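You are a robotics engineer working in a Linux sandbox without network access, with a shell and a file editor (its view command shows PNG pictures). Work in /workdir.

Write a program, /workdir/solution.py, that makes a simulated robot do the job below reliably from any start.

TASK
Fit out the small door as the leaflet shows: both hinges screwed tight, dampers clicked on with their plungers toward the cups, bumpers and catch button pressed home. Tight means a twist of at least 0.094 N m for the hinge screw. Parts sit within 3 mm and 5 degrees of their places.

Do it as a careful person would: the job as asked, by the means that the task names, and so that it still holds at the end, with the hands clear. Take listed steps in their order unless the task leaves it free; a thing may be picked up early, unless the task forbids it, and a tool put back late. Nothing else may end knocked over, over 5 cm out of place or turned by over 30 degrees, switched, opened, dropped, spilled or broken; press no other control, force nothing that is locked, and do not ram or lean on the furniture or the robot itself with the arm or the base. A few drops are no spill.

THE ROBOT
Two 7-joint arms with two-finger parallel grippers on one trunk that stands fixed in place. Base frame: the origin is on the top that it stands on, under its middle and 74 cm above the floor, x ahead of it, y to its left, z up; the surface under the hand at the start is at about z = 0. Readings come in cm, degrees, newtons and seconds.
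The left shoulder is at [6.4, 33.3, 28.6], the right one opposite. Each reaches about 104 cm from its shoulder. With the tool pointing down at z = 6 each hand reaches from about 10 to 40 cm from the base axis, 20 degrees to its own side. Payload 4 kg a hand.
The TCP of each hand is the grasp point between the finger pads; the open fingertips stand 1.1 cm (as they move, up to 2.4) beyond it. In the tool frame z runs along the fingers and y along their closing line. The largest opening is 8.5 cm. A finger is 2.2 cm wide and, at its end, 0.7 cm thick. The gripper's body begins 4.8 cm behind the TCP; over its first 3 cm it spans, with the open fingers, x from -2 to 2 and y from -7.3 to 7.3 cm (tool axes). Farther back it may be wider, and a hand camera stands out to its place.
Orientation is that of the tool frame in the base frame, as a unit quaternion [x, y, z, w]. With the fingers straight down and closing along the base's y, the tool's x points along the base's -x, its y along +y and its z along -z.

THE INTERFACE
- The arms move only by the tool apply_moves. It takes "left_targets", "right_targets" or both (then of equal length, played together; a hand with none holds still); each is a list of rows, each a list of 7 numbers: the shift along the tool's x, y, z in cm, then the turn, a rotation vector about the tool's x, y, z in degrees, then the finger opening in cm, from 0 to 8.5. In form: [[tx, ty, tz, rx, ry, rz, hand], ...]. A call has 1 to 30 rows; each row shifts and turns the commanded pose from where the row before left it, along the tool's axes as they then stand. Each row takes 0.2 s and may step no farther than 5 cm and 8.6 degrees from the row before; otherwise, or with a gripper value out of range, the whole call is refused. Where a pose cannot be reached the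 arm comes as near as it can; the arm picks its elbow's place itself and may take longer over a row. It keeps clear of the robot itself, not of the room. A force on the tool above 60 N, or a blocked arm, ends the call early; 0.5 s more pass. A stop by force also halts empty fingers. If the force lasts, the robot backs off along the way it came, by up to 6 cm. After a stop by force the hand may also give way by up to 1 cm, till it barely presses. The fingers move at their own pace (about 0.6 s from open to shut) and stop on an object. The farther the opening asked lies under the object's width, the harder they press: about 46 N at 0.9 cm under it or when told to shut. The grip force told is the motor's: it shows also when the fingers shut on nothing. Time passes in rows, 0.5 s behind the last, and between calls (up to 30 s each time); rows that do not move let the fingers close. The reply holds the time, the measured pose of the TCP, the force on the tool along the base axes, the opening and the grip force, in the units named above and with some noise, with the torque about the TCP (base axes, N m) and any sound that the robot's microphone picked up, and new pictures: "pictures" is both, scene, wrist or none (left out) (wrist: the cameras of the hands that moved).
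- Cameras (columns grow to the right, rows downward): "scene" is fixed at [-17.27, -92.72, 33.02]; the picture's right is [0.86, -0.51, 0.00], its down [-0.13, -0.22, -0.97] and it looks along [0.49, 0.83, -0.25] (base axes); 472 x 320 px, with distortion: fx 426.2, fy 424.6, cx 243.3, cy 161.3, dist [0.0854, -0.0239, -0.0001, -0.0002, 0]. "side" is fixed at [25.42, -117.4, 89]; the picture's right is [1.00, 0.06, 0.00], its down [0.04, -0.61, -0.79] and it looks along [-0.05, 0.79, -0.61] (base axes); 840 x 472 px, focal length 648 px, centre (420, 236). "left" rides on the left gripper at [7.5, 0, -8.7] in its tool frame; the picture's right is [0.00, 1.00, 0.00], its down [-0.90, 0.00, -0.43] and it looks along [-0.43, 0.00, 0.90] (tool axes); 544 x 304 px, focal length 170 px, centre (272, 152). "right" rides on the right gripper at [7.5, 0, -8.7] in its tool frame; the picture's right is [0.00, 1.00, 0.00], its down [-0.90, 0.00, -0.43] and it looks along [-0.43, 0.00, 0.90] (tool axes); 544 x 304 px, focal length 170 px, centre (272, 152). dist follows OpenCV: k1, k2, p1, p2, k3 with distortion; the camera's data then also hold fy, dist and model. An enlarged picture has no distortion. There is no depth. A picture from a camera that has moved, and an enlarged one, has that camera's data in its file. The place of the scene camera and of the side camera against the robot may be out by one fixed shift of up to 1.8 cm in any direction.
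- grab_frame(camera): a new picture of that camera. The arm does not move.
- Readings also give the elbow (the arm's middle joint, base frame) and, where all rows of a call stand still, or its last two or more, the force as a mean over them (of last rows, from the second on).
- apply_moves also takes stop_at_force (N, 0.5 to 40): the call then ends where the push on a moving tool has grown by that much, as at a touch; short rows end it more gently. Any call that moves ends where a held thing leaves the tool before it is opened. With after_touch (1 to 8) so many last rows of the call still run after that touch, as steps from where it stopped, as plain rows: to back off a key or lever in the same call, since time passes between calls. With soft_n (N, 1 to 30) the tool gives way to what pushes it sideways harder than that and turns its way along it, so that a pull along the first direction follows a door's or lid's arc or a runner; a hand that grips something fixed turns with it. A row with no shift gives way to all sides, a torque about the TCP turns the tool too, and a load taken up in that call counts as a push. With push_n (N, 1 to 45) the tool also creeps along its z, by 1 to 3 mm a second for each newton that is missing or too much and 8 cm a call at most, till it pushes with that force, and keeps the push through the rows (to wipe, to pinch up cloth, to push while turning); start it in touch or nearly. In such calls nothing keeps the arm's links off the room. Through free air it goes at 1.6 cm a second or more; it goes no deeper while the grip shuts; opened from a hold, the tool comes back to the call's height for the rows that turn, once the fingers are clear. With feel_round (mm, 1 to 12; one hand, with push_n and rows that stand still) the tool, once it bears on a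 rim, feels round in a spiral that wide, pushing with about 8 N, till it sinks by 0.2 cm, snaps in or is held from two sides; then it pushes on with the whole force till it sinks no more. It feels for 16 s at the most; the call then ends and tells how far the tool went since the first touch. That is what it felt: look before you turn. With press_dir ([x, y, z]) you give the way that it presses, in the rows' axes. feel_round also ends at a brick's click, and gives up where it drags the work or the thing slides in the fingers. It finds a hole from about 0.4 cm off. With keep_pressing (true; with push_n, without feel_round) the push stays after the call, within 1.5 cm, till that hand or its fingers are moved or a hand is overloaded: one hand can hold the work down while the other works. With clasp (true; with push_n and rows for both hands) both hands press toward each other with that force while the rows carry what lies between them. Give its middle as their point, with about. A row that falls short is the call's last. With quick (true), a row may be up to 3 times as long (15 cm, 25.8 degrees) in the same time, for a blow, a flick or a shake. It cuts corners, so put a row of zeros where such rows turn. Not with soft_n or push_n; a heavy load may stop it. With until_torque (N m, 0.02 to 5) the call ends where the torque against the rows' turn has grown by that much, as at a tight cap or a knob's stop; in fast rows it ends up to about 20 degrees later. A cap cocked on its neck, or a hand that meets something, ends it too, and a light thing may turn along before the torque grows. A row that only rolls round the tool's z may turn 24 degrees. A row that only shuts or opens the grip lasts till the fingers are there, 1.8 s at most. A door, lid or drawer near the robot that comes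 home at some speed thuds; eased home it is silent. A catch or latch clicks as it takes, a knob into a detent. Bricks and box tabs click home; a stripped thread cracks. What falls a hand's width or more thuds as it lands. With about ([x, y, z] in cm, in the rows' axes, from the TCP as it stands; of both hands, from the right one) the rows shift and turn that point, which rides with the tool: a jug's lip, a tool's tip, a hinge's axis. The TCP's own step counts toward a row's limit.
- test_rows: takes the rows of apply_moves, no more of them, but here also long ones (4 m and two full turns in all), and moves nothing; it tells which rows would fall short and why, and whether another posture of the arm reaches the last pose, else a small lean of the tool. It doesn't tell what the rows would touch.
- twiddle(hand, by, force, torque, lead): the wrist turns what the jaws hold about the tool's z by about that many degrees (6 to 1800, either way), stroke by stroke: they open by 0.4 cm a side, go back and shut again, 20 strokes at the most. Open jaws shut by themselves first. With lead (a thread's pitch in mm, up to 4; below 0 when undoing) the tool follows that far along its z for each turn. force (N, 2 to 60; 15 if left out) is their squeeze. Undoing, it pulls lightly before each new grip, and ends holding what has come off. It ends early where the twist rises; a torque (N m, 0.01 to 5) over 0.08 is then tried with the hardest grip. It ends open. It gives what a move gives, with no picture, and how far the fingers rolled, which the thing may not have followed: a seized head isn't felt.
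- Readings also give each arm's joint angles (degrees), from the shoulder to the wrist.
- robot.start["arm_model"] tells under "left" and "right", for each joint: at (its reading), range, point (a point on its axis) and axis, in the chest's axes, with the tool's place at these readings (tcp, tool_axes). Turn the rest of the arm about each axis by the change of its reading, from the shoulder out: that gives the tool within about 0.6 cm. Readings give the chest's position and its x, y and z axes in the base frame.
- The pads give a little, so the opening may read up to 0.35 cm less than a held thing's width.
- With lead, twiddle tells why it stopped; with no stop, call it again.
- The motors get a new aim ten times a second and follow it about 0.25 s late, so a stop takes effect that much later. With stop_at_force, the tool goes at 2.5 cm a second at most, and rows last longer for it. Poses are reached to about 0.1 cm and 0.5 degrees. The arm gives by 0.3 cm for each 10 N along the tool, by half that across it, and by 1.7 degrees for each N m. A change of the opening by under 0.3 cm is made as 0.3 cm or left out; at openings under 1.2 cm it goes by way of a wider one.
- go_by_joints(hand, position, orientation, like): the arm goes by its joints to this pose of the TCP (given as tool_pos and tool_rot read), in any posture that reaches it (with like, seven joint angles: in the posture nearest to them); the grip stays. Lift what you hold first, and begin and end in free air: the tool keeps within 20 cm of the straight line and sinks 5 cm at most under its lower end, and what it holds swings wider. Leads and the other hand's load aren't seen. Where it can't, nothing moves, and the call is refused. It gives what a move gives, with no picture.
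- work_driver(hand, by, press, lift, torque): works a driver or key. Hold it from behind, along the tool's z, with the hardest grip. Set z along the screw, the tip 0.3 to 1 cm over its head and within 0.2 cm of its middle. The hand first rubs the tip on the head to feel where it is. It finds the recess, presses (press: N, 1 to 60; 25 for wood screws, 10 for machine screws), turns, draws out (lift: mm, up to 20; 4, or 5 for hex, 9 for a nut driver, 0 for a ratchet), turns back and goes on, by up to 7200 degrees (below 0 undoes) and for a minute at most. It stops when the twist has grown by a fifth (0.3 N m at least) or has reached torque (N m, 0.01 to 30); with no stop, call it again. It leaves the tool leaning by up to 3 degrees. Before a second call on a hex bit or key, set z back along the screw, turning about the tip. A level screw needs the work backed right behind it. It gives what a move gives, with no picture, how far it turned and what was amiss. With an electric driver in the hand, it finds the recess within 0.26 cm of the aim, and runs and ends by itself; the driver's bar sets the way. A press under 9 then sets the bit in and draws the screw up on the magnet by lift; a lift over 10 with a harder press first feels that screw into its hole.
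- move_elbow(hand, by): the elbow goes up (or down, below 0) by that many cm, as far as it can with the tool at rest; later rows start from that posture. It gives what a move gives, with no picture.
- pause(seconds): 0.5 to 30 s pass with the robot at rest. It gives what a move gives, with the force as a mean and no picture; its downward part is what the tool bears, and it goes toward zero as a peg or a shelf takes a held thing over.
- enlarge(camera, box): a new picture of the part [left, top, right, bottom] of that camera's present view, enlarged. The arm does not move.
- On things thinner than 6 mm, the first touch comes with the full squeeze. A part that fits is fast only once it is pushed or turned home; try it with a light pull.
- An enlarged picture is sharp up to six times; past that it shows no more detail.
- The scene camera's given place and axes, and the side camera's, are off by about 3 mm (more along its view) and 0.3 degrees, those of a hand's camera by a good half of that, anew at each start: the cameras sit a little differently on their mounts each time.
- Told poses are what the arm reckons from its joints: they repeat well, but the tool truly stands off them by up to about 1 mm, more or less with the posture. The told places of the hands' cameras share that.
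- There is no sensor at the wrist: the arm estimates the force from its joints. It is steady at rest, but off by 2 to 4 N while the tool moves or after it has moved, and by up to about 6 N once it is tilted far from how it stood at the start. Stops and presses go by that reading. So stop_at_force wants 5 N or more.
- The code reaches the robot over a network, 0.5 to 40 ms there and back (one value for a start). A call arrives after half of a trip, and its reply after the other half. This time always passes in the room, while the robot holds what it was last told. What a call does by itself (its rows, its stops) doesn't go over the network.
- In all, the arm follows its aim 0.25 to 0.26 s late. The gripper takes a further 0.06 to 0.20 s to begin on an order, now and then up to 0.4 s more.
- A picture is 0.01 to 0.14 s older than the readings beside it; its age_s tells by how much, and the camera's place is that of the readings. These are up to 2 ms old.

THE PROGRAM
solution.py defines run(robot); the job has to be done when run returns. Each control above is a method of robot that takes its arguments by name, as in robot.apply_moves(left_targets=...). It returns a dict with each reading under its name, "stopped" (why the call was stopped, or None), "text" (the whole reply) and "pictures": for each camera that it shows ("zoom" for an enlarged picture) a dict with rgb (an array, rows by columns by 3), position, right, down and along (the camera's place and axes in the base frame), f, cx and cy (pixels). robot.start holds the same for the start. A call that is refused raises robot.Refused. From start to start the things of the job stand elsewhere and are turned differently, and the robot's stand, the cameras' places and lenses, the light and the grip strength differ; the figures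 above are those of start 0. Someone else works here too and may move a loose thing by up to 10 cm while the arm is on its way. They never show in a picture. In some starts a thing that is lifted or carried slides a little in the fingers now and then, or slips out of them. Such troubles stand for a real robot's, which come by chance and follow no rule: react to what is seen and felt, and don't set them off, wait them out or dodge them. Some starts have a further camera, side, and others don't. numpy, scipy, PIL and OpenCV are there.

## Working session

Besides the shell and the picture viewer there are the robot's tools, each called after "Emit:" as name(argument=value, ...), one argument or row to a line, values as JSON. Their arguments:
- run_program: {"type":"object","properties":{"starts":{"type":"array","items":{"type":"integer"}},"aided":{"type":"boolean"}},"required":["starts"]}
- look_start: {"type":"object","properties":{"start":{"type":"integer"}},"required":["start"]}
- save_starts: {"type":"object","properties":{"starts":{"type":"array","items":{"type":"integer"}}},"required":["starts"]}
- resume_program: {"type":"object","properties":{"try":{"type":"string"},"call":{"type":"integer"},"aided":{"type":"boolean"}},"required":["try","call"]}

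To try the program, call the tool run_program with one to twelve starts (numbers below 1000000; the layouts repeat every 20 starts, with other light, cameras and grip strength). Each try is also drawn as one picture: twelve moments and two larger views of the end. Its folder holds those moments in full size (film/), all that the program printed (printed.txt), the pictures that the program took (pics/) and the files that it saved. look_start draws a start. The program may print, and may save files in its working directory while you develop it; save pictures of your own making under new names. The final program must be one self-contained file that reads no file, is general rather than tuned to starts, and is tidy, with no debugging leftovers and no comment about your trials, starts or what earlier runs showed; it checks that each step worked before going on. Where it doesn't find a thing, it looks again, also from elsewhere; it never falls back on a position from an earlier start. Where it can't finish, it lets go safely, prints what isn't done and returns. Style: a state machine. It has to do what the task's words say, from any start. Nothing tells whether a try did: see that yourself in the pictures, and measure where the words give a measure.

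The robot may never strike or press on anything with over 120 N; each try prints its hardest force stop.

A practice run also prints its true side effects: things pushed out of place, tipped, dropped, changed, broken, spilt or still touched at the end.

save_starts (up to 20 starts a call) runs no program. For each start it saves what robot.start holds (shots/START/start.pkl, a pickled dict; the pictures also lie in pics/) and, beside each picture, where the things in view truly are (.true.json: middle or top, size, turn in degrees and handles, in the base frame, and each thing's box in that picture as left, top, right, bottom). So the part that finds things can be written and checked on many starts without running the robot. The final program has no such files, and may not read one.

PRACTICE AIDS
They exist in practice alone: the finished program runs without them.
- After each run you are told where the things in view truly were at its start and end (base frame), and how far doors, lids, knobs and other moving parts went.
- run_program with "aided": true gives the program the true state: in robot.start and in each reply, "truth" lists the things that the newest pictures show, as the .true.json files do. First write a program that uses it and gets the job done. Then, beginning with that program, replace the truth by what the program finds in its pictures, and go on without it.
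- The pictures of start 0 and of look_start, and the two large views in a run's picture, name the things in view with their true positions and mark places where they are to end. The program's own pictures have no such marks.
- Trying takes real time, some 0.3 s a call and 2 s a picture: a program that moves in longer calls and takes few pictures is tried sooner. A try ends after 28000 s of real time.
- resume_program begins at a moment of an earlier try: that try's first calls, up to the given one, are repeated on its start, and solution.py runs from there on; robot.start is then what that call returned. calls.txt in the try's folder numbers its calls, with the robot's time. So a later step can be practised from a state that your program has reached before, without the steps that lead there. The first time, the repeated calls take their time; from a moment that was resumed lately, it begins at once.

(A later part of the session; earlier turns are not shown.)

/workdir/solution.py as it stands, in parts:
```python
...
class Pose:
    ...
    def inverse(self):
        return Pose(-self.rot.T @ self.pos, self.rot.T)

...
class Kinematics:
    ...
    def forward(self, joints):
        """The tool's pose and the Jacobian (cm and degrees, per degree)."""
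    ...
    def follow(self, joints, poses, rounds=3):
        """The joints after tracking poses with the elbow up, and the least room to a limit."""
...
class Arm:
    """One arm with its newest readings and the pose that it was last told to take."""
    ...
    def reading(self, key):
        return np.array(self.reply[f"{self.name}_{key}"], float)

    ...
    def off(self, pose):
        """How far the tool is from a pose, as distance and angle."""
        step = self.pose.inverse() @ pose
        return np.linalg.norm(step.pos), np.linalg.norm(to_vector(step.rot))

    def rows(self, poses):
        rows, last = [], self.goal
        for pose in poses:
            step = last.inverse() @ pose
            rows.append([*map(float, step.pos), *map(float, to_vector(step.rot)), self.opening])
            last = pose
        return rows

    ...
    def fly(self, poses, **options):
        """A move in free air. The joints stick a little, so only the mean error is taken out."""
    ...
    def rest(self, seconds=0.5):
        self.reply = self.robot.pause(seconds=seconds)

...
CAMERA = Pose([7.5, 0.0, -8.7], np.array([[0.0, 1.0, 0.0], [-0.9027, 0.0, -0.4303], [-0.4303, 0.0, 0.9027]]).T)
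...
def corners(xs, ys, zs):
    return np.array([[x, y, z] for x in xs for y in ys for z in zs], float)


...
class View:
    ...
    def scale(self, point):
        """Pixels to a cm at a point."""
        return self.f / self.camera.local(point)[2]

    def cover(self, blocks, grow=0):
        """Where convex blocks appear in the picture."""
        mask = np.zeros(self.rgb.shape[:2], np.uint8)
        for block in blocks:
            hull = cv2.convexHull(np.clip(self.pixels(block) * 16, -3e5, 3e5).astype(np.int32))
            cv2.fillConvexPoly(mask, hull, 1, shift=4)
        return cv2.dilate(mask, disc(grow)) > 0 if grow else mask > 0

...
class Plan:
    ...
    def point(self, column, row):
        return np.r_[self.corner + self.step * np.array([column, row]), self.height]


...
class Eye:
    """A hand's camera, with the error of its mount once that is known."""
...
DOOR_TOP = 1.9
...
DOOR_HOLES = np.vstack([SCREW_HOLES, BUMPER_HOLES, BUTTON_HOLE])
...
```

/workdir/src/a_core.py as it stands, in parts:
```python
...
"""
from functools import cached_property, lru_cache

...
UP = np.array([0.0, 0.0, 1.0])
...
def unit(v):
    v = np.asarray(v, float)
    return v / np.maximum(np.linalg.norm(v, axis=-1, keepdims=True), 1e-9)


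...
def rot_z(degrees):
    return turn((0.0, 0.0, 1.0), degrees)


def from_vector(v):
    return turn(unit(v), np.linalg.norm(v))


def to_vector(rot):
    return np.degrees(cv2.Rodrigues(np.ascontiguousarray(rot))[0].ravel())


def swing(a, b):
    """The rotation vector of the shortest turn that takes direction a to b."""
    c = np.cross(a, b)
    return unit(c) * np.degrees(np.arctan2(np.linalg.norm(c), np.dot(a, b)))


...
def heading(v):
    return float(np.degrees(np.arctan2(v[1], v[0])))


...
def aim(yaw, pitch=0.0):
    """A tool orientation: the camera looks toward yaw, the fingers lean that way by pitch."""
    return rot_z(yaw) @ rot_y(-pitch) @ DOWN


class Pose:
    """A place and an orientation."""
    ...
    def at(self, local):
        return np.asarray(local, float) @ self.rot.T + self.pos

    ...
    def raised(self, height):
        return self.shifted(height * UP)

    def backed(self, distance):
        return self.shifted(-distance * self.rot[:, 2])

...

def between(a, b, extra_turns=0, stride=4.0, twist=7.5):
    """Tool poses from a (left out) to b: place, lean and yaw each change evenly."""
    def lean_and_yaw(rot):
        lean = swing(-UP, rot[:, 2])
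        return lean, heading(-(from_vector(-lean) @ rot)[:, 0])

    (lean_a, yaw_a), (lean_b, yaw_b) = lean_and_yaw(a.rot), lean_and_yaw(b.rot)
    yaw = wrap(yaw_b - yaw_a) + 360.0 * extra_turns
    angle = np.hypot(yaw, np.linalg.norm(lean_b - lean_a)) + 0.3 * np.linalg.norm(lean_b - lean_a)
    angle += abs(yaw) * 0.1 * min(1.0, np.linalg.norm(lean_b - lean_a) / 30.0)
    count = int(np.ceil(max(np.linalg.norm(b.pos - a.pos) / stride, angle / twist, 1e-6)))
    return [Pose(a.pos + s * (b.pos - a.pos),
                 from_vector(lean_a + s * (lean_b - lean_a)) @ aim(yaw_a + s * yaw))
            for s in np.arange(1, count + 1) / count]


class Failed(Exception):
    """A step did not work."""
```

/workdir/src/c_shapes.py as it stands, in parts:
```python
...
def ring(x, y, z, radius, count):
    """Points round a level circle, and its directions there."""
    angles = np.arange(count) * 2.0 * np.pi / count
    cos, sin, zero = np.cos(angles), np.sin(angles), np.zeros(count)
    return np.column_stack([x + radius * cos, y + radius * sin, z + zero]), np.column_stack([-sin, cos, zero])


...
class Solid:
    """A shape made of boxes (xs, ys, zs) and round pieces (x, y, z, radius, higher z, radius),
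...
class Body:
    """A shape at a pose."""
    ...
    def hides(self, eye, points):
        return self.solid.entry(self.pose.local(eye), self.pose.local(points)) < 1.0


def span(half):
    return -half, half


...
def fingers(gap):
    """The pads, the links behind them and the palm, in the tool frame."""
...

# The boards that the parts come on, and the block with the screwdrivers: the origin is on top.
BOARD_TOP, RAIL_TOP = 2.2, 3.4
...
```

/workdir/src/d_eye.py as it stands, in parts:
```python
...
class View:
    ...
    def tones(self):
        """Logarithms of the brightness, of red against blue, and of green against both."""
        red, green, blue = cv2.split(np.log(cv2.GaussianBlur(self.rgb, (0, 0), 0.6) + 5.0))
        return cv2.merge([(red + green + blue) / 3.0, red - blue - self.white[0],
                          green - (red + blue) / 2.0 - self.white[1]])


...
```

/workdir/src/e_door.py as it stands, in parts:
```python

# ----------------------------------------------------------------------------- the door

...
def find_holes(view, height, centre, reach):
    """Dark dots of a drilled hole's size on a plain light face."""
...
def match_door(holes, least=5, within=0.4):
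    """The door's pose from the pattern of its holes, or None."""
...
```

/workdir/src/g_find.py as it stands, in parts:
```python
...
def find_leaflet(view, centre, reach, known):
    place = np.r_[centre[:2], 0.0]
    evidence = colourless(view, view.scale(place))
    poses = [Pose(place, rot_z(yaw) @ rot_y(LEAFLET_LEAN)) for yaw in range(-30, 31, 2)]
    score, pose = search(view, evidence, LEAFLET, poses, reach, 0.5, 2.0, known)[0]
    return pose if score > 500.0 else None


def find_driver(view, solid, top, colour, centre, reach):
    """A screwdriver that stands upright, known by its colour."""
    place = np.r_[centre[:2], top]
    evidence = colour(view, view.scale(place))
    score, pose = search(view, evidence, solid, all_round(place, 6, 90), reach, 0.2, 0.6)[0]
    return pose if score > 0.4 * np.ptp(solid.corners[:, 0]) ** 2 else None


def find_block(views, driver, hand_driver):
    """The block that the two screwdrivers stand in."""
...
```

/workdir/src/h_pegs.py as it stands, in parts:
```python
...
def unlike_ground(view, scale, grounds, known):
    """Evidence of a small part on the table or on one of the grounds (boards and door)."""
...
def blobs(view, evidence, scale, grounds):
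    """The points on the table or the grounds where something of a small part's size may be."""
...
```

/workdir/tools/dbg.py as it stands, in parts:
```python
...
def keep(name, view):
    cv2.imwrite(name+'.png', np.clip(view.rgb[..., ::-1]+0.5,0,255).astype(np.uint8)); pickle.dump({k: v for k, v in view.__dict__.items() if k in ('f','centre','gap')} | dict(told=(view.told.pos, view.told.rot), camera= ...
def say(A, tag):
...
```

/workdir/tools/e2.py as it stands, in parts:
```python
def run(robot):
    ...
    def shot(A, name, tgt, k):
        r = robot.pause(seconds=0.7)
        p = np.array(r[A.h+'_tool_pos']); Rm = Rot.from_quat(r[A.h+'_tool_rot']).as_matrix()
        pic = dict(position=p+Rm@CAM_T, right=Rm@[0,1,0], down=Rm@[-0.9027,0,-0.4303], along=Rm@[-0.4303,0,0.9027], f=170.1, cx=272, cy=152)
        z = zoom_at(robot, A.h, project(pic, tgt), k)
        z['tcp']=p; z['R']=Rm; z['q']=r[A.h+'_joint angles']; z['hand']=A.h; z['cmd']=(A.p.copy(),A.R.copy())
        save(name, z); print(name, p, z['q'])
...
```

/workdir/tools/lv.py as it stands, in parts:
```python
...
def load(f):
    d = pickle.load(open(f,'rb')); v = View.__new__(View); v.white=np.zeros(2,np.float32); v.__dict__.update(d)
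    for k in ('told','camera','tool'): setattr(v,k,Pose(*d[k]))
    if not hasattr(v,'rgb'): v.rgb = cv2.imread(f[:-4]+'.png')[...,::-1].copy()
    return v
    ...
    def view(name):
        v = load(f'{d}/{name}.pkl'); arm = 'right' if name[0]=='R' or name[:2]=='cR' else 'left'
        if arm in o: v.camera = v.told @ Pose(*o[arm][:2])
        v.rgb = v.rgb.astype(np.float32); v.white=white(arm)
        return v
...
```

```bash
cd /workdir; sed -i 's/^from functools/import heapq\nfrom functools/' src/a_core.py
cat > src/i_room.py <<'E'


# ----------------------------------------------------------------------------- keeping clear

TABLE = Solid([(span(150.0), span(150.0), (-10.0, 0.0))], step=100.0)
COLUMN = Solid([(span(4.8), span(2.0), (0.0, 33.0)), (span(2.0), span(4.8), (0.0, 33.0))], step=100.0)
POLE = Solid([(span(4.5), span(4.5), (0.0, 90.0))], step=100.0)
LEAFLET_ZONE = Solid([((-0.5, 8.0), span(26.0), (-2.0, 33.0))], step=100.0)
DRIVER_ZONE = Solid([(span(2.2), span(2.2), (-15.6, 0.0)), (span(4.3), span(0.6), (-12.5, -11.0))], step=100.0)
HAND_DRIVER_ZONE = Solid([(span(2.0), span(2.0), (-12.6, 0.2))], step=100.0)
WRIST = Solid([(span(4.1), span(4.1), (-10.5, -7.0)), (span(4.6), span(4.6), (-36.0, -10.5)),
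               ((3.8, 10.4), span(2.2), (-12.5, -8.1)), ((4.6, 7.5), span(4.6), (-21.0, -14.0))], step=100.0)


def boxes_of(bodies):
    """The middles, axes and half sizes of the boxes round the blocks of some bodies."""
    return (np.vstack([body.pose.at(body.solid.middles) for body in bodies]),
            np.vstack([[body.pose.rot] * len(body.solid.middles) for body in bodies]),
            np.vstack([body.solid.halves for body in bodies]))


def limbs(starts, ends, radius):
    """Boxes round the links of an arm."""
    along = unit(ends - starts)
    side = unit(np.cross(along, (0.01, 0.0, 1.0)))
    halves = np.full(starts.shape, radius)
    halves[:, 0] += np.linalg.norm(ends - starts, axis=1) / 2
    return (starts + ends) / 2, np.stack([along, side, np.cross(along, side)], axis=2), halves


def gaps(ours, theirs, enough):
    """For each of our boxes, the gap to the nearest of theirs, exact only where it is less than enough."""
    offset = theirs[0][None] - ours[0][:, None]
    outside = np.abs(np.einsum("nmi,mij->nmj", offset, theirs[1])) - theirs[2]
    near, other = np.nonzero(outside.max(2) - np.linalg.norm(ours[2], axis=1)[:, None] < enough)
    a, b = ours[1][near].transpose(0, 2, 1), theirs[1][other].transpose(0, 2, 1)
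    axes = np.concatenate([a, b, unit(np.cross(a[:, :, None], b[:, None] + 1e-4).reshape(-1, 9, 3))], axis=1)
    apart = (np.abs(axes @ offset[near, other, :, None]) - np.abs(axes @ ours[1][near]) @ ours[2][near, :, None]
             - np.abs(axes @ theirs[1][other]) @ theirs[2][other, :, None])
    least = np.full(len(ours[0]), float(enough))
    np.minimum.at(least, near, apart.max(axis=(1, 2), initial=-np.inf))
    return least


class Room:
    """What is known of the things on the table."""

    def __init__(self, shoulders):
        self.fixed = [Body(TABLE, Pose(np.zeros(3))), Body(POLE, Pose(np.zeros(3)))]
        self.fixed += [Body(COLUMN, Pose(np.r_[at[:2], 0.0], rot_z(yaw))) for at in shoulders for yaw in (0, 45)]
        self.things = {}
        self.parts = []

    def named(self, *beginnings):
        return [body for name, body in self.things.items() if name.startswith(beginnings)]

    @property
    def grounds(self):
        return self.named("door", "screw board", "hinge board")

    @property
    def fittings(self):
        """All but the grounds and the small parts."""
        return self.fixed[1:] + [body for body in self.things.values() if body not in self.grounds]

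    def bodies(self, but=()):
        return [body for body in self.fixed + list(self.things.values()) + self.parts if body not in but]


class Hand(Arm):
    """An arm that plans its ways round the things in the room, and uses its camera."""

    def __init__(self, robot, name):
        super().__init__(robot, name)
        self.eye = Eye(self)
        self.room = self.other = self.door = self.load = None
        self.side = np.sign(self.kin.shoulder[1])
        self.home = Pose([26.0, 56.0 * self.side, 33.0], aim(180.0 + 45.0 * self.side))
        self.hub = Pose([32.0, 14.0 * self.side, 36.0], aim(180.0))

    def outline(self, poses, gap, load):
        """The boxes round the hand, its load and its forearm at some poses, and the gap each should keep."""
        pos, rot = np.array([pose.pos for pose in poses]), np.array([pose.rot for pose in poses])
        own = [Body(fingers(round(gap, 1)), Pose(np.zeros(3))), Body(WRIST, Pose(np.zeros(3)))]
        middles, axes, halves = boxes_of(own + ([load] if load else []))
        wrist, elbow, _, _ = self.kin.posture(pos, rot)
        hand = (pos[:, None] + middles @ rot.transpose(0, 2, 1), rot[:, None] @ axes, np.tile(halves, (len(pos), 1, 1)))
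        boxes = [np.concatenate([part, limb[:, None]], axis=1) for part, limb in zip(hand, limbs(wrist, elbow, 4.6))]
        margins = np.r_[0.02 + 0.035 * np.abs(2.4 - middles[:, 2]), 1.5]
        return [part.reshape(-1, *part.shape[2:]) for part in boxes], margins

    def spare(self, poses, gap=None, load=None, but=()):
        """How much room the hand has to spare at each of some poses, up to 2 cm."""
        other = self.other
        things = [boxes_of(self.room.bodies(but)), other.outline([other.goal], other.gap, other.load)[0],
                  limbs(other.kin.shoulder[None], other.reading("elbow")[None], 5.0)]
        boxes, margins = self.outline(poses, self.opening if gap is None else gap, load)
        least = gaps(boxes, [np.concatenate(column) for column in zip(*things)], 4.0)
        return np.minimum((least.reshape(len(poses), -1) - margins).min(1), 2.0)

    def reaches(self, poses):
        _, _, easy, rolled = self.kin.posture(np.array([p.pos for p in poses]), np.array([p.rot for p in poses]))
        return easy & rolled

    def effort(self, a, b):
        return np.linalg.norm(b.pos - a.pos) / 4.0 + np.linalg.norm(to_vector(b.rot @ a.rot.T)) / 8.0

    def way_to(self, goal):
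        """Poses that lead to a goal through free air, or None."""
        nodes = [self.goal, goal, self.hub]
        for end in nodes[:2]:
            upright = aim(lean_and_yaw(end.rot)[1])
            nodes += [end.raised(5.0), end.raised(13.0), end.backed(9.0).raised(1.0)]
            nodes += [Pose(np.r_[end.pos[:2], height], upright) for height in (20.0, 32.0, 45.0)]
        gap = max(self.opening, self.gap)
        wanted = np.minimum(self.spare(nodes, gap, self.load) - 0.1, 0.8)
        wanted[2:] = 0.8
        queue, done, count = [(0.0, 0, 0.0, 0, 0, [], self.joints)], set(), 0
        while queue:
            _, _, cost, last, index, poses, joints = heapq.heappop(queue)
            if index in done:
                continue
            if index != last:
                leg = self.kin.lead(joints, nodes[last], nodes[index])
                if leg is None:
                    continue
                close = [pose for a, b in zip([nodes[last]] + leg[0], leg[0]) for pose in between(a, b, 0, 2.0, 4.0)]
                if self.spare(close, gap, self.load).min() < min(wanted[last], wanted[index]):
                    continue
                poses, joints = poses + leg[0], leg[1]
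            if index == 1:
                if self.would_reach(poses):
                    return poses
                continue
            done.add(index)
            for k in set(range(len(nodes))) - done:
                total, count = cost + 2.0 + self.effort(nodes[index], nodes[k]), count + 1
                heapq.heappush(queue, (total + self.effort(nodes[k], goal), count, total, index, k, poses, joints))
        return None

    def travel(self, goal):
        """Goes to a goal; tells whether there was a way."""
        if self.effort(self.goal, goal) < 0.01:
            return True
        poses = self.way_to(goal)
        if poses and not self.fly(poses):
            raise Failed(f"the {self.name} arm was held up on its way")
        return poses is not None

    def park(self):
        if not self.travel(self.home):
            raise Failed(f"the {self.name} arm finds no way back")

    def stations(self, point, distance, lean=0.0, unlike=None):
        """Poses to see a point from, best first. The line of sight should lean so much from
        the vertical, and differ from that of an earlier view."""
        poses = [Eye.station(point, distance, aim(yaw, pitch), above) for yaw in range(0, 360, 30)
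                 for pitch, above in ((0, 22), (0, 5), (-20, 22), (-45, 22), (20, 22), (20, 5))]
        poses = [pose for pose, fine in zip(poses, self.reaches(poses)) if fine]
        poses = [pose for pose, spare in zip(poses, self.spare(poses) if poses else ()) if spare > 0.8]
        around = point + np.vstack([ring(0.0, 0.0, 0.0, 0.7, 6)[0], 0.5 * UP])
        hiders = self.room.fittings + self.room.grounds
        options = []
        for pose in poses:
            eye = pose.at(CAMERA.pos)
            line = unit(eye - point)
            cost = 0.5 * self.effort(self.goal, pose) + 0.4 * abs(np.degrees(np.arccos(line[2])) - lean)
            cost += 8.0 * np.any([body.hides(eye, around) for body in hiders], axis=0).sum()
            if unlike is not None:
                cost += 0.8 * max(0.0, 50.0 - np.linalg.norm(swing(line, unit(unlike.camera.pos - point))))
            options.append((cost, pose))
        return [pose for cost, pose in sorted(options, key=lambda option: option[0]) if cost < 60.0]

    def look(self, points, margin=0.0, density=0.0):
        self.rest()
        return self.eye.look(points, margin, density)

    def look_at(self, point, distance, margin, lean=0.0, unlike=None, density=0.0):
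        """Goes where a point can be seen well, and looks."""
        for station in self.stations(np.asarray(point, float), distance, lean, unlike)[:5]:
            if self.travel(station):
                return self.look(point, margin, density)
        raise Failed(f"the {self.name} hand can't get a view")
E
python3 - <<'E'
s=open('/workdir/src/a_core.py').read()
s=s.replace('''def between(a, b, extra_turns=0, stride=4.0, twist=7.5):
    """Tool poses from a (left out) to b: place, lean and yaw each change evenly."""
    def lean_and_yaw(rot):
        lean = swing(-UP, rot[:, 2])
        return lean, heading(-(from_vector(-lean) @ rot)[:, 0])

''','''def lean_and_yaw(rot):
    """A tool orientation as a lean (a rotation vector) and the yaw that it would have upright."""
    lean = swing(-UP, rot[:, 2])
    return lean, heading(-(from_vector(-lean) @ rot)[:, 0])


def between(a, b, extra_turns=0, stride=4.0, twist=7.5):
    """Tool poses from a (left out) to b: place, lean and yaw each change evenly."""
''')
s=s.replace('''    c = np.cross(a, b)
    return unit(c) * np.degrees(np.arctan2(np.linalg.norm(c), np.dot(a, b)))''','''    c = np.array([a[1] * b[2] - a[2] * b[1], a[2] * b[0] - a[0] * b[2], a[0] * b[1] - a[1] * b[0]])
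    return unit(c) * np.degrees(np.arctan2(np.linalg.norm(c), np.dot(a, b)))''')
open('/workdir/src/a_core.py','w').write(s)
E
grep -h "would" -r runs/*/printed.txt runs/*/calls.txt | cut -c1-200 | sort | uniq -c | sort -rn | head; grep -n "test_rows" -A3 tools/e*.py | head -20
```

```text
      1 {'stopped': None, 'text': "left hand would fall short: row 1 (row 1: the arm would meet the robot's body; short by 7.9 cm and 10.0 degrees; no clear posture reaches the last pose from here)", 'left ha
      1 left hand would fall short: row 1 (row 1: joint 4, 5 at its end (1 is at the shoulder); short by 35.8 cm and 45.0 degrees; no clear posture reaches the last pose from here)
tools/e3.py:20:    print(robot.test_rows(left_targets=L.rows([Pose([15,-36,3],aim(-90))])))
tools/e3.py:21:    print(robot.test_rows(left_targets=L.rows([Pose([10,30,3],aim(-90))]))['text'])
```

```bash
cd /workdir; python3 - <<'E'
s=open('/workdir/src/b_arm.py').read()
s=s.replace('''        return self.robot.test_rows(**{f"{self.name}_targets": self.rows(some)})
''','''        return "row " not in self.robot.test_rows(**{f"{self.name}_targets": self.rows(some)})["text"]
''')
open('/workdir/src/b_arm.py','w').write(s)
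E
cat > src/j_survey.py <<'E'


# ----------------------------------------------------------------------------- surveying the table

class Bench:
    """The two hands and the room, and the ways of finding things in it."""

    def __init__(self, robot):
        self.robot = robot
        self.left, self.right = self.hands = Hand(robot, "left"), Hand(robot, "right")
        self.left.other, self.right.other = self.right, self.left
        self.room = self.left.room = self.right.room = Room([hand.kin.shoulder for hand in self.hands])
        self.things = self.room.things

    def use(self, hand):
        """Gets the other hand out of this one's way."""
        hand.other.park()
        return hand

    def nearest_hand(self, point):
        return self.left if point[1] > -5.0 else self.right

    def overviews(self, near, density, hand=None):
        """Yields wide views from above, those nearest to a place first, each with its middle."""
        places = [np.array([x, y, 0.0]) for x in (26.0, 35.0) for y in (-48.0, -28.0, -8.0, 8.0, 28.0, 48.0)]
        for place in sorted(places, key=lambda place: np.linalg.norm(place[:2] - near[:2])):
            viewer = self.use(hand or self.nearest_hand(place))
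            if viewer.travel(Pose(place + (1.0, 0.0, 32.0), aim(180.0))):
                yield viewer.look(place + corners(span(20.0), span(22.0), (0.0,)), 0.0, density), place

    def scan(self, what, near, density, finder):
        """Looks from one place after another until the finder finds something."""
        for view, place in self.overviews(np.array(near), density):
            found = finder(view, place)
            if found is not None:
                return found
        raise Failed(f"{what} not found")

    def place_door(self, door):
        """Takes note of where the door is, and of what is fitted to it."""
        if "door" in self.things:
            change = door @ self.things["door"].pose.inverse()
            for body in self.room.named("door", "fitted"):
                body.pose = change @ body.pose
        else:
            self.things["door"] = Body(DOOR, door)

    def find_door(self):
        def finder(view, place):
            door = match_door(find_holes(view, DOOR_TOP, place, 32.0))
            return door and (door, view)

        middle, found = np.array([34.0, -2.0, 0.0]), None
        if self.use(self.left).travel(Pose(middle + (-2.0, 0.0, 36.0), aim(-90.0, -8.0))):
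            found = finder(self.left.look(middle + corners(span(29.0), span(26.0), (0.0,)), 0.0, 10.0), middle)
        door, view = found or self.scan("the door", middle, 13.0, finder)
        self.place_door(door)
        return view

    def calibrate(self, hand):
        """Finds the mount and the colour cast of a hand's camera from the door."""
        door, views = self.things["door"].pose, []
        outward = heading(door.pos - self.use(hand).kin.shoulder)
        for yaw, pitch in ((60.0, 0.0), (140.0, -25.0), (220.0, 20.0), (300.0, -10.0)):
            stations = [Eye.station(door.pos, distance, aim(outward + yaw, share * pitch), 16.0)
                        for share, distance in ((1.0, 38.0), (0.6, 38.0), (1.0, 42.0), (0.3, 42.0), (0.0, 44.0))]
            if any(hand.reaches([s])[0] and hand.spare([s])[0] > 1.0 and hand.travel(s) for s in stations):
                views.append(hand.look(door.at(DOOR_HOLES), 1.0, 13.0))
        hand.eye.mount, door, miss = calibrate(views, door)
        if miss > 0.06:
            raise Failed(f"the {hand.name} camera's views of the door disagree")
        hand.eye.white = views[0].white + whiteness(views[0], door)
        self.place_door(Pose(np.r_[door.pos[:2], DOOR_TOP], door.rot))

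    def find_drivers(self):
        def finder(view, place):
            driver = find_driver(view, DRIVER, DRIVER_TOP, green, place, 28.0)
            other = find_driver(view, HAND_DRIVER, HAND_DRIVER_TOP, orange, place, 28.0)
            return driver and other and (driver, other, view)

        driver, other, view = self.scan("the screwdrivers", (35.0, -28.0), 8.0, finder)
        block = find_block([view], driver, other)
        self.things["driver"] = Body(DRIVER_ZONE, Pose(driver.pos, block.rot))
        self.things["hand driver"] = Body(HAND_DRIVER_ZONE, Pose(other.pos, block.rot))
        self.things["block"] = Body(BLOCK, block)

    def find_board(self, name, solid, near):
        self.things.pop(name, None)
        known = list(self.things.values())
        pose = self.scan(f"the {name}", near, 15.0, lambda view, place: find_board(view, solid, place, 28.0, known))
        self.things[name] = Body(solid, pose)
E
cat >> src/e_door.py <<'E'


def whiteness(view, door):
    """The colour that the door's white face has in a view."""
    face = view.cover([door.at(corners(span(13.0), (-5.0, 8.0), (0.0,)))]) & view.unhidden
    return np.median(view.tones[face], axis=0)[1:]
E
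cat > tools/e11.py <<'E'

def run(robot):
    t0=time.time()
    B = Bench(robot); L, R = B.hands
    print(robot.test_rows(left_targets=L.rows([L.goal.raised(2)]))['text'])
    def lap(s): print(s, 't', max(L.reply['t'],R.reply['t']), 'real', round(time.time()-t0), 'cpu', round(time.process_time()))
    for h in B.hands: h.line(Pose(np.r_[h.goal.pos[:2], max(31, h.goal.pos[2])], h.goal.rot))
    B.things['unknown'] = Body(Solid([((12,80),span(80),(0,27))],step=100), Pose([0,0,0]))
    v = B.find_door(); door = B.things['door']; L.eye.white = v.white = whiteness(v, door.pose); v.__dict__.pop('tones')
    B.things['leaflet'] = Body(LEAFLET_ZONE, find_leaflet(v, (50,0), 40, [door])); lap('door')
    B.find_drivers(); del B.things['unknown']; lap('drivers')
    B.calibrate(R); B.calibrate(L); lap('calibrated')
    B.find_board('hinge board', HINGE_BOARD, (35,28)); B.find_drivers(); B.find_board('screw board', SCREW_BOARD, (26,-28)); lap('boards')
    sb = B.things['screw board'].pose.pos; pts = []
    for k,(v,place) in zip(range(3), B.overviews(sb, 17, R)):
        sc = v.scale(place); ev = unlike_ground(v, sc, B.room.grounds, B.room.fittings); keep(f'o{k}', v)
        for p in blobs(v, ev, sc, B.room.grounds):
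            if 6<p[0]<45 and -62<p[1]<-5 and p[2]!=DOOR_TOP and all(np.linalg.norm(p-q)>1.2 for q in pts): pts.append(p)
    lap(f'{len(pts)} blobs')
    for k,p in enumerate(pts[:11]):
        try:
            v = R.look_at(p+0.4*UP, 21, 2.5, 10); keep(f'p{k}a', v)
            v = R.look_at(p+0.4*UP, 21, 2.5, 45, v); keep(f'p{k}b', v)
        except Failed as e: print(k, p, e)
    lap('done')
    pickle.dump(dict(pts=pts, things={k:(b.pose.pos,b.pose.rot) for k,b in B.things.items()}), open('out.pkl','wb'))
    R.park()
E
sed -i "s/if k in ('f','centre','gap')}/if k in ('f','centre','gap','white')}/" tools/dbg.py
cat > tools/mk <<'E'
#!/bin/sh
cd /workdir; cat src/[a-z]_*.py tools/dbg.py "$@" > solution.py; python3 -m pyflakes solution.py 2>/dev/null | grep -v "imported but\|redefinition" | head; python3 -c "import ast;ast.parse(open('/workdir/solution.py').read())"
E
chmod +x tools/mk; tools/mk tools/e11.py; python3 -c "import pyflakes" 
```

```text
Traceback (most recent call last):
  File "<string>", line 1, in <module>
    import pyflakes
ModuleNotFoundError: No module named 'pyflakes'
```

Emit:
run_program(
  starts=[11],
)

```text
start 11: the program crashed; ended at 3 s after 15 calls; force stops 0; side effects: none; picture: runs/018_start11/film.png
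truly, at the start (base frame, cm): small door middle [29.8, 0.5, 1.0], turned -83.0 degrees; soft-close hinge middle [31.7, 33.7, 2.4], turned -85.0 degrees; soft-close hinge middle [32.4, 25.3, 2.4], turned -85.0 degrees; clip-on damper middle [21.7, 32.8, 3.7], turned -85.0 degrees; clip-on damper middle [22.5, 24.4, 3.7], turned -85.0 degrees; hinge screw middle [17.8, -40.7, 0.3], turned -153.0 degrees; hinge screw middle [11.4, -40.7, 0.3], turned -147.0 degrees; push-in bumper middle [27.4, -18.4, 0.6], turned 30.0 degrees; push-in bumper middle [20.5, -37.2, 0.6], turned 157.0 degrees; catch button middle [29.8, -23.4, 0.8], turned -174.0 degrees; cross screwdriver middle [34.7, -31.9, 10.1], turned -88.0 degrees; electric cross screwdriver middle [34.2, -23.4, 15.9], turned -88.0 degrees; way bar (green end pushed in: it drives in; red: o middle [33.8, -23.4, 10.8], slid to 0.5 (shut -0.5, open 0.5); electric cross screwdriver shaft middle [34.3, -23.3, 5.5], turned to 0.0 degrees (shut 0.0, open 360.0); tool block middle [34.5, -27.5, 3.5], turned -88.0 degrees; door leaflet middle [55.1, -1.9, 13.3], turned -90.0 degrees
truly, at the end (base frame, cm): small door middle [29.8, 0.5, 1.0], turned -83.0 degrees; soft-close hinge middle [31.7, 33.7, 2.4], turned -85.0 degrees; soft-close hinge middle [32.4, 25.3, 2.4], turned -85.0 degrees; clip-on damper middle [21.7, 32.8, 3.7], turned -85.0 degrees; clip-on damper middle [22.5, 24.4, 3.7], turned -85.0 degrees; hinge screw middle [17.8, -40.7, 0.3], turned -153.0 degrees; hinge screw middle [11.4, -40.7, 0.3], turned -147.0 degrees; push-in bumper middle [27.4, -18.4, 0.6], turned 30.0 degrees; push-in bumper middle [20.5, -37.2, 0.6], turned 157.0 degrees; catch button middle [29.8, -23.4, 0.8], turned -174.0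 degrees; electric cross screwdriver middle [34.2, -23.4, 15.9], turned -88.0 degrees; cross screwdriver middle [34.7, -31.9, 10.1], turned -88.0 degrees; way bar (green end pushed in: it drives in; red: o middle [33.8, -23.4, 10.8], slid to 0.5 (shut -0.5, open 0.5); electric cross screwdriver shaft middle [34.3, -23.3, 5.5], turned to 0.0 degrees (shut 0.0, open 360.0); tool block middle [34.5, -27.5, 3.5], turned -88.0 degrees; door leaflet middle [55.1, -1.9, 13.3], turned -90.0 degrees
truly, parts that move: way bar (green end pushed in: it drives in; red: o slides from -5 (shut) to 5 (open) mm: 5 at the start, 5 to 5 on the way, 5 at the end; electric cross screwdriver shaft turns from 0 (shut) to 360 (open) degrees: 0 at the start, 0 to 0 on the way, 0 at the end
every row is in reach
Traceback (most recent call last):
  File "solution.py", line 1369, in run
    v = B.find_door(); door = B.things['door']; L.eye.white = v.white = whiteness(v, door.pose); v.__dict__.pop('tones')
  File "solution.py", line 1252, in find_door
    if self.use(self.left).travel(Pose(middle + (-2.0, 0.0, 36.0), aim(-90.0, -8.0))):
       ~~~~~~~~^^^^^^^^^^^
  File "solution.py", line 1215, in use
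    hand.other.park()
    ~~~~~~~~~~~~~~~^^
  File "solution.py", line 1167, in park
    raise Failed(f"the {self.name} arm finds no way back")
<run_path>.Failed: the right arm finds no way back
```

```bash
cd /workdir; sed -i 's/return "row " not in self.robot/return "short" not in self.robot/' src/b_arm.py
cat >> tools/dbg.py <<'E'

_log = open('log.txt','w')
def log(*a):
    print(*a, file=_log, flush=True)
_wr = Arm.would_reach
def _would(self, poses):
    some = [poses[round(k)] for k in np.linspace(0, len(poses) - 1, min(len(poses), 30))]
    t = self.robot.test_rows(**{f"{self.name}_targets": self.rows(some)})["text"]
    if 'short' in t: log('  SHORT', self.goal.pos, '->', poses[-1].pos, *lean_and_yaw(poses[-1].rot), self.joints, len(poses), t[:200])
    return 'short' not in t
Arm.would_reach = _would
_wt = Hand.way_to
def _way(self, goal):
    t=time.process_time(); p=_wt(self, goal); t=time.process_time()-t
    if p is None or t>1.5: log('  way', self.name, self.goal.pos, '->', goal.pos, *lean_and_yaw(goal.rot), p and len(p), f'{t:.1f}s')
    return p
Hand.way_to = _way
E
tools/mk tools/e11.py
```

```text
(no output)
```

Emit:
run_program(
  starts=[11],
)

```text
start 11: the program crashed; ended at 62 s after 39 calls; force stops 0; side effects: none; picture: runs/019_start11/film.png
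truly, at the start (base frame, cm): small door middle [29.8, 0.5, 1.0], turned -83.0 degrees; soft-close hinge middle [31.7, 33.7, 2.4], turned -85.0 degrees; soft-close hinge middle [32.4, 25.3, 2.4], turned -85.0 degrees; clip-on damper middle [21.7, 32.8, 3.7], turned -85.0 degrees; clip-on damper middle [22.5, 24.4, 3.7], turned -85.0 degrees; hinge screw middle [17.8, -40.7, 0.3], turned -153.0 degrees; hinge screw middle [11.4, -40.7, 0.3], turned -147.0 degrees; push-in bumper middle [27.4, -18.4, 0.6], turned 30.0 degrees; push-in bumper middle [20.5, -37.2, 0.6], turned 157.0 degrees; catch button middle [29.8, -23.4, 0.8], turned -174.0 degrees; cross screwdriver middle [34.7, -31.9, 10.1], turned -88.0 degrees; electric cross screwdriver middle [34.2, -23.4, 15.9], turned -88.0 degrees; way bar (green end pushed in: it drives in; red: o middle [33.8, -23.4, 10.8], slid to 0.5 (shut -0.5, open 0.5); electric cross screwdriver shaft middle [34.3, -23.3, 5.5], turned to 0.0 degrees (shut 0.0, open 360.0); tool block middle [34.5, -27.5, 3.5], turned -88.0 degrees; door leaflet middle [55.1, -1.9, 13.3], turned -90.0 degrees
truly, at the end (base frame, cm): small door middle [29.8, 0.5, 1.0], turned -83.0 degrees; soft-close hinge middle [31.7, 33.7, 2.4], turned -85.0 degrees; soft-close hinge middle [32.4, 25.3, 2.4], turned -85.0 degrees; clip-on damper middle [21.7, 32.8, 3.7], turned -85.0 degrees; clip-on damper middle [22.5, 24.4, 3.7], turned -85.0 degrees; hinge screw middle [17.8, -40.7, 0.3], turned -153.0 degrees; hinge screw middle [11.4, -40.7, 0.3], turned -147.0 degrees; push-in bumper middle [27.4, -18.4, 0.6], turned 30.0 degrees; push-in bumper middle [20.5, -37.2, 0.6], turned 157.0 degrees; catch button middle [29.8, -23.4, 0.8], turned -174.0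 degrees; electric cross screwdriver middle [34.2, -23.4, 15.9], turned -88.0 degrees; cross screwdriver middle [34.7, -31.9, 10.1], turned -88.0 degrees; way bar (green end pushed in: it drives in; red: o middle [33.8, -23.4, 10.8], slid to 0.5 (shut -0.5, open 0.5); door leaflet middle [55.1, -1.9, 13.3], turned -90.0 degrees; electric cross screwdriver shaft middle [34.3, -23.3, 5.5], turned to 0.0 degrees (shut 0.0, open 360.0); hinge board middle [28.4, 29.2, 1.7], turned -85.0 degrees
truly, parts that move: way bar (green end pushed in: it drives in; red: o slides from -5 (shut) to 5 (open) mm: 5 at the start, 5 to 5 on the way, 5 at the end; electric cross screwdriver shaft turns from 0 (shut) to 360 (open) degrees: 0 at the start, 0 to 0 on the way, 0 at the end
every row is in reach
door t 19.0 real 10 cpu 1
drivers t 26.2 real 13 cpu 1
Traceback (most recent call last):
  File "solution.py", line 1389, in run
    B.calibrate(R); B.calibrate(L); lap('calibrated')
                    ~~~~~~~~~~~^^^
  File "solution.py", line 1265, in calibrate
    if any(hand.reaches([s])[0] and hand.spare([s])[0] > 1.0 and hand.travel(s) for s in stations):
       ~~~^^^^^^^^^^^^^^^^^^^^^^^^^^^^^^^^^^^^^^^^^^^^^^^^^^^^^^^^^^^^^^^^^^^^^^^^^^^^^^^^^^^^^^^^
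  File "solution.py", line 1265, in <genexpr>
    if any(hand.reaches([s])[0] and hand.spare([s])[0] > 1.0 and hand.travel(s) for s in stations):
                                                                 ~~~~~~~~~~~^^^
  File "solution.py", line 1162, in travel
    raise Failed(f"the {self.name} arm was held up on its way")
<run_path>.Failed: the left arm was held up on its way
```

```bash
cd /workdir; cat runs/019_start11/log.txt; tail -12 runs/019_start11/calls.txt | cut -c1-260; ls runs/019_start11
```

```text
  way right [ 36.   -27.99  31.98] -> [29.25  1.56 30.68] [ 0. -0.  0.] 114.58365669519803 None 1.2s
  way right [ 36.   -27.99  31.98] -> [29.25  1.56 30.68] [ 0. -0.  0.] 114.58365669519803 None 1.2s
  way right [ 36.   -27.99  31.98] -> [29.52  0.96 34.63] [ 0. -0.  0.] 114.58365669519803 None 1.3s
  way right [ 36.   -27.99  31.98] -> [29.52  0.96 34.63] [ 0. -0.  0.] 114.58365669519803 None 1.3s
  way right [ 36.   -27.99  31.98] -> [29.66  0.66 36.6 ] [ 0. -0.  0.] 114.58365669519803 None 1.3s
  way right [21.41 -1.75 29.36] -> [29.07  9.09 29.37] [-19.94  -1.6    0.  ] -85.41634330480198 None 1.1s
28 42.5 s enlarge
29 42.5 s enlarge
30 42.5 s test_rows
31 45.7 s apply_moves
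32 46.7 s pause
33 46.7 s enlarge
34 46.9 s test_rows
35 53.4 s apply_moves
36 54.1 s apply_moves
37 54.3 s test_rows
38 60.9 s apply_moves
39 62.0 s apply_moves
calls.txt
film
film.png
log.txt
pics
printed.txt
solution.py
```

```bash
cd /workdir; cat > tools/mock.py <<'E'
exec(open('/workdir/tools/lv.py').read())
exec(''.join(open(f).read() for f in sorted(glob.glob('/workdir/src/[i-y]_*.py'))))
class Mock:
    def __init__(s,n): s.start=pickle.load(open(f'/workdir/shots/{n}/start.pkl','rb'))
    def test_rows(s,**k): return {'text':'ok'}
def put(h,pose,joints=None):
    if joints is None:
        j=np.array(h.joints); 
        for a,b in ((h.goal,h.hub),(h.hub,pose)):
            r=h.kin.lead(j,a,b); j=r[1] if r else j
        joints=j
    h.reply=dict(h.reply); h.reply[h.name+'_joint angles']=joints; h.reply[h.name+'_tool_pos']=pose.pos; h.reply[h.name+'_tool_rot']=Rotation.from_matrix(pose.rot).as_quat()
    h.reply[h.name+'_elbow']=h.kin.posture(pose.pos[None],pose.rot[None])[1][0]; h.goal=pose
E
cat > /tmp/a.py <<'E'
exec(open('/workdir/tools/mock.py').read())
B=Bench(Mock(11)); L,R=B.hands
print(L.joints,R.joints)
put(L,L.home); put(R,Pose([36,-28,32],aim(180))); print(L.joints,R.joints)
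g=Pose([29.25,1.56,30.68],aim(114.6))
print(R.spare([R.goal,g]), R.kin.follow(R.joints,between(R.goal,g,0,10,20)), R.kin.follow(R.joints,[R.goal],1))
print(R.way_to(g) is None)
E
python3 /tmp/a.py
```

```text
[  4.8  19.  -32.4  79.6  10.1  84.3 143.2] [-53.5  45.5 -94.4 103.4  45.7  83.7 131. ]
[ -7.66  -1.77  40.75 103.65   1.18  77.68   3.15] [ -6.73   0.4  -16.   103.79   0.11  75.82  -9.29]
[2. 2.] (array([  37.92,   17.18,  -24.35,   87.8 ,    7.19,   76.57, -128.37]), np.float64(40.42695212757208)) (array([ -6.25,   0.39, -15.51, 103.8 ,   0.11,  75.82,  -9.29]), np.float64(41.178676264422904))
False
```

```bash
cd /workdir; cat >> tools/dbg.py <<'E'
_pl = Arm.play
def _play(self, poses, **o):
    j0, g0 = self.joints, self.goal
    ok = _pl(self, poses, **o)
    if len(poses) > 3 and not o and JOINTS:
        log('  play', self.name, len(poses), poses[-1].pos, *lean_and_yaw(poses[-1].rot), 'real', self.joints.round(0), 'model', self.kin.follow(j0, poses)[0].round(0))
    if not ok and not o: log('  HELD', self.name, g0.pos, '->', poses[-1].pos, 'at', self.pose.pos, self.off(poses[-1]), self.reply['stopped'], self.joints, self.force)
    return ok
Arm.play = _play
JOINTS = True
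E
tools/mk tools/e11.py
```

```text
(no output)
```

Emit:
run_program(
  starts=[11],
)

```text
start 11: the program crashed; ended at 62 s after 39 calls; force stops 0; side effects: none; picture: runs/020_start11/film.png
truly, at the start (base frame, cm): small door middle [29.8, 0.5, 1.0], turned -83.0 degrees; soft-close hinge middle [31.7, 33.7, 2.4], turned -85.0 degrees; soft-close hinge middle [32.4, 25.3, 2.4], turned -85.0 degrees; clip-on damper middle [21.7, 32.8, 3.7], turned -85.0 degrees; clip-on damper middle [22.5, 24.4, 3.7], turned -85.0 degrees; hinge screw middle [17.8, -40.7, 0.3], turned -153.0 degrees; hinge screw middle [11.4, -40.7, 0.3], turned -147.0 degrees; push-in bumper middle [27.4, -18.4, 0.6], turned 30.0 degrees; push-in bumper middle [20.5, -37.2, 0.6], turned 157.0 degrees; catch button middle [29.8, -23.4, 0.8], turned -174.0 degrees; cross screwdriver middle [34.7, -31.9, 10.1], turned -88.0 degrees; electric cross screwdriver middle [34.2, -23.4, 15.9], turned -88.0 degrees; way bar (green end pushed in: it drives in; red: o middle [33.8, -23.4, 10.8], slid to 0.5 (shut -0.5, open 0.5); electric cross screwdriver shaft middle [34.3, -23.3, 5.5], turned to 0.0 degrees (shut 0.0, open 360.0); tool block middle [34.5, -27.5, 3.5], turned -88.0 degrees; door leaflet middle [55.1, -1.9, 13.3], turned -90.0 degrees
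truly, at the end (base frame, cm): small door middle [29.8, 0.5, 1.0], turned -83.0 degrees; soft-close hinge middle [31.7, 33.7, 2.4], turned -85.0 degrees; soft-close hinge middle [32.4, 25.3, 2.4], turned -85.0 degrees; clip-on damper middle [21.7, 32.8, 3.7], turned -85.0 degrees; clip-on damper middle [22.5, 24.4, 3.7], turned -85.0 degrees; hinge screw middle [17.8, -40.7, 0.3], turned -153.0 degrees; hinge screw middle [11.4, -40.7, 0.3], turned -147.0 degrees; push-in bumper middle [27.4, -18.4, 0.6], turned 30.0 degrees; push-in bumper middle [20.5, -37.2, 0.6], turned 157.0 degrees; catch button middle [29.8, -23.4, 0.8], turned -174.0 degrees; electric cross screwdriver middle [34.2, -23.4, 15.9], turned -88.0 degrees; way bar (green end pushed in: it drives in; red: o middle [33.8, -23.4, 10.8], slid to 0.5 (shut -0.5, open 0.5); cross screwdriver middle [34.7, -31.9, 10.1], turned -88.0 degrees; door leaflet middle [55.1, -1.9, 13.3], turned -90.0 degrees; electric cross screwdriver shaft middle [34.3, -23.3, 5.5], turned to 0.0 degrees (shut 0.0, open 360.0); hinge board middle [28.4, 29.2, 1.7], turned -85.0 degrees
truly, parts that move: way bar (green end pushed in: it drives in; red: o slides from -5 (shut) to 5 (open) mm: 5 at the start, 5 to 5 on the way, 5 at the end; electric cross screwdriver shaft turns from 0 (shut) to 360 (open) degrees: 0 at the start, 0 to 0 on the way, 0 at the end
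every row is in reach
door t 19.3 real 10 cpu 1
drivers t 27.0 real 14 cpu 1
Traceback (most recent call last):
  File "solution.py", line 1399, in run
    B.calibrate(R); B.calibrate(L); lap('calibrated')
                    ~~~~~~~~~~~^^^
  File "solution.py", line 1265, in calibrate
    if any(hand.reaches([s])[0] and hand.spare([s])[0] > 1.0 and hand.travel(s) for s in stations):
       ~~~^^^^^^^^^^^^^^^^^^^^^^^^^^^^^^^^^^^^^^^^^^^^^^^^^^^^^^^^^^^^^^^^^^^^^^^^^^^^^^^^^^^^^^^^
  File "solution.py", line 1265, in <genexpr>
    if any(hand.reaches([s])[0] and hand.spare([s])[0] > 1.0 and hand.travel(s) for s in stations):
                                                                 ~~~~~~~~~~~^^^
  File "solution.py", line 1162, in travel
    raise Failed(f"the {self.name} arm was held up on its way")
<run_path>.Failed: the left arm was held up on its way
```

```bash
cd /workdir; cat runs/020_start11/log.txt | sed 's/  */ /g; s/\. / /g' | cut -c1-250
```

```text
 play right 31 [ 26 -56 33.] [ 0 -0 0.] 135.00000000000006 real [-116 3 -68 102 3 77 2.] model [-47 -0 3 103 0 78 4.]
 play left 38 [32 -2 36.] [ 8 0 -0.] -90.00000000000001 real [ 62 22 10 70 1 95 -143.] model [ 62 22 10 70 1 95 -143.]
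 play left 15 [26 56 33.] [ 0 -0 0.] -135.0 real [ 54 -29 71 104 27 86 -32.] model [ 12 -3 59 104 3 78 1.]
 play right 8 [ 36 -28 32.] [ 0 -0 0.] 180.0 real [-98 -23 -78 103 -22 82 23.] model [-68 6 -82 103 6 76 -15.]
 way right [ 36 -28 31.98] -> [29.28 1.59 30.68] [ 0 -0 0.] 114.57729566998599 None 1.3s
 way right [ 36 -28 31.98] -> [29.28 1.59 30.68] [ 0 -0 0.] 114.57729566998599 None 1.4s
 way right [ 36 -28 31.98] -> [29.55 0.99 34.63] [ 0 -0 0.] 114.57729566998599 None 1.3s
 way right [ 36 -28 31.98] -> [29.55 0.99 34.63] [ 0 -0 0.] 114.57729566998599 None 1.3s
 way right [ 36 -28 31.98] -> [29.69 0.69 36.6 ] [ 0 -0 0.] 114.57729566998599 None 1.3s
 play right 8 [21.43 -1.71 29.38] [ 3.78 -14.52 0 ] -165.42270433001406 real [-47 -50 -62 108 -43 83 4.] model [-53 -59 -54 109 -50 94 14.]
 way right [21.42 -1.7 29.36] -> [29.1 9.12 29.37] [-19.94 -1.6 0 ] -85.42270433001404 None 1.1s
 play right 13 [29.41 5.23 30.31] [-11.96 -0.96 0 ] -85.42270433001403 real [ -85 -41 -110 72 -27 97 64.] model [-84 -60 -74 71 -52 115 84.]
 play right 13 [35.98 -0.12 30.03] [ 0.95 9.96 -0 ] -5.422704330014014 real [-113 -30 -134 77 -26 91 153.] model [-100 -53 -82 76 -55 114 178.]
 play right 31 [ 26 -56 33.] [ 0 -0 0.] 135.0 real [-104 2 -56 102 1 77 4.] model [-171 -47 -59 101 -40 104 66.]
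 play left 33 [30.87 0.64 30.68] [ 0 -0 0.] 6.06785569549091 real [175 -36 89 94 36 87 80.] model [ 65 14 17 90 -4 76 126.]
 HELD left [25.98 55.99 33 ] -> [30.87 0.64 30.68] at [30.84 2.16 31.06] (np.float64(1.569037506630546), np.float64(5.544492709079011)) None [175.2 -36 89.3 93.6 36 87 80.5] [0 1.3 1.1]
```

```bash
cd /workdir; cat > /tmp/a.py <<'E'
exec(open('/workdir/tools/mock.py').read())
B=Bench(Mock(11)); L,R=B.hands
def PP(p,l,y): return Pose(p,from_vector(l)@aim(y))
seq={'L':(L,[([62,22,10,70,1,95,-143],PP([32,-2,36],[8,0,0],-90)),([54,-29,71,104,27,86,-32],PP([26,56,33],[0,0,0],-135))]),
'R':(R,[([-116,3,-68,102,3,77,2],PP([26,-56,33],[0,0,0],135)),([-98,-23,-78,103,-22,82,23],PP([36,-28,32],[0,0,0],180)),([-47,-50,-62,108,-43,83,4],PP([21.43,-1.71,29.38],[3.78,-14.52,0],-165.4)),([-85,-41,-110,72,-27,97,64],PP([29.41,5.23,30.31],[-11.96,-.96,0],-85.4)),([-113,-30,-134,77,-26,91,153],PP([35.98,-.12,30.03],[.95,9.96,0],-5.4))])}
def follow(k,j,poses,w,up):
    j=np.array(j,float)
    for pose in poses:
        for _ in range(3):
            tool,jac=k.forward(j); jac=jac*1; e=np.r_[pose.pos-tool.pos,to_vector(pose.rot@tool.rot.T)]
            W=np.diag(w); inv=W@jac.T@np.linalg.inv(jac@W@jac.T+1e-3*np.eye(6))
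            pull=np.zeros(7); pull[1]=-up*j[1]
            j+=inv@e+pull-inv@(jac@pull)
    return j
for name,(h,s) in seq.items():
    for (j0,a),(j1,b) in zip(s,s[1:]):
        print('real',j1,*[follow(h.kin,j0,between(a,b),np.ones(7),u).round(0) for u in (0,0.02,0.1)])
E
python3 /tmp/a.py | sed 's/  */ /g; s/\. / /g'
```

```text
real [54, -29, 71, 104, 27, 86, -32] [ 50 -24 74 104 23 83 -26.] [ 49 -22 74 104 22 83 -24.] [ 45 -17 76 104 17 80 -17.]
real [-98, -23, -78, 103, -22, 82, 23] [-98 -23 -78 103 -23 83 24.] [-97 -22 -79 103 -21 82 22.] [-95 -17 -83 103 -17 80 16.]
real [-47, -50, -62, 108, -43, 83, 4] [-48 -51 -60 109 -45 85 6.] [-46 -48 -63 109 -42 81 2.] [-39 -37 -71 108 -32 71 -11.]
real [-85, -41, -110, 72, -27, 97, 64] [ -85 -42 -108 71 -29 98 65.] [ -87 -39 -115 71 -24 96 61.] [ -94 -33 -133 72 -14 92 53.]
real [-113, -30, -134, 77, -26, 91, 153] [-113 -29 -134 77 -26 91 153.] [-115 -29 -138 77 -24 90 151.] [-122 -26 -150 77 -18 88 146.]
```

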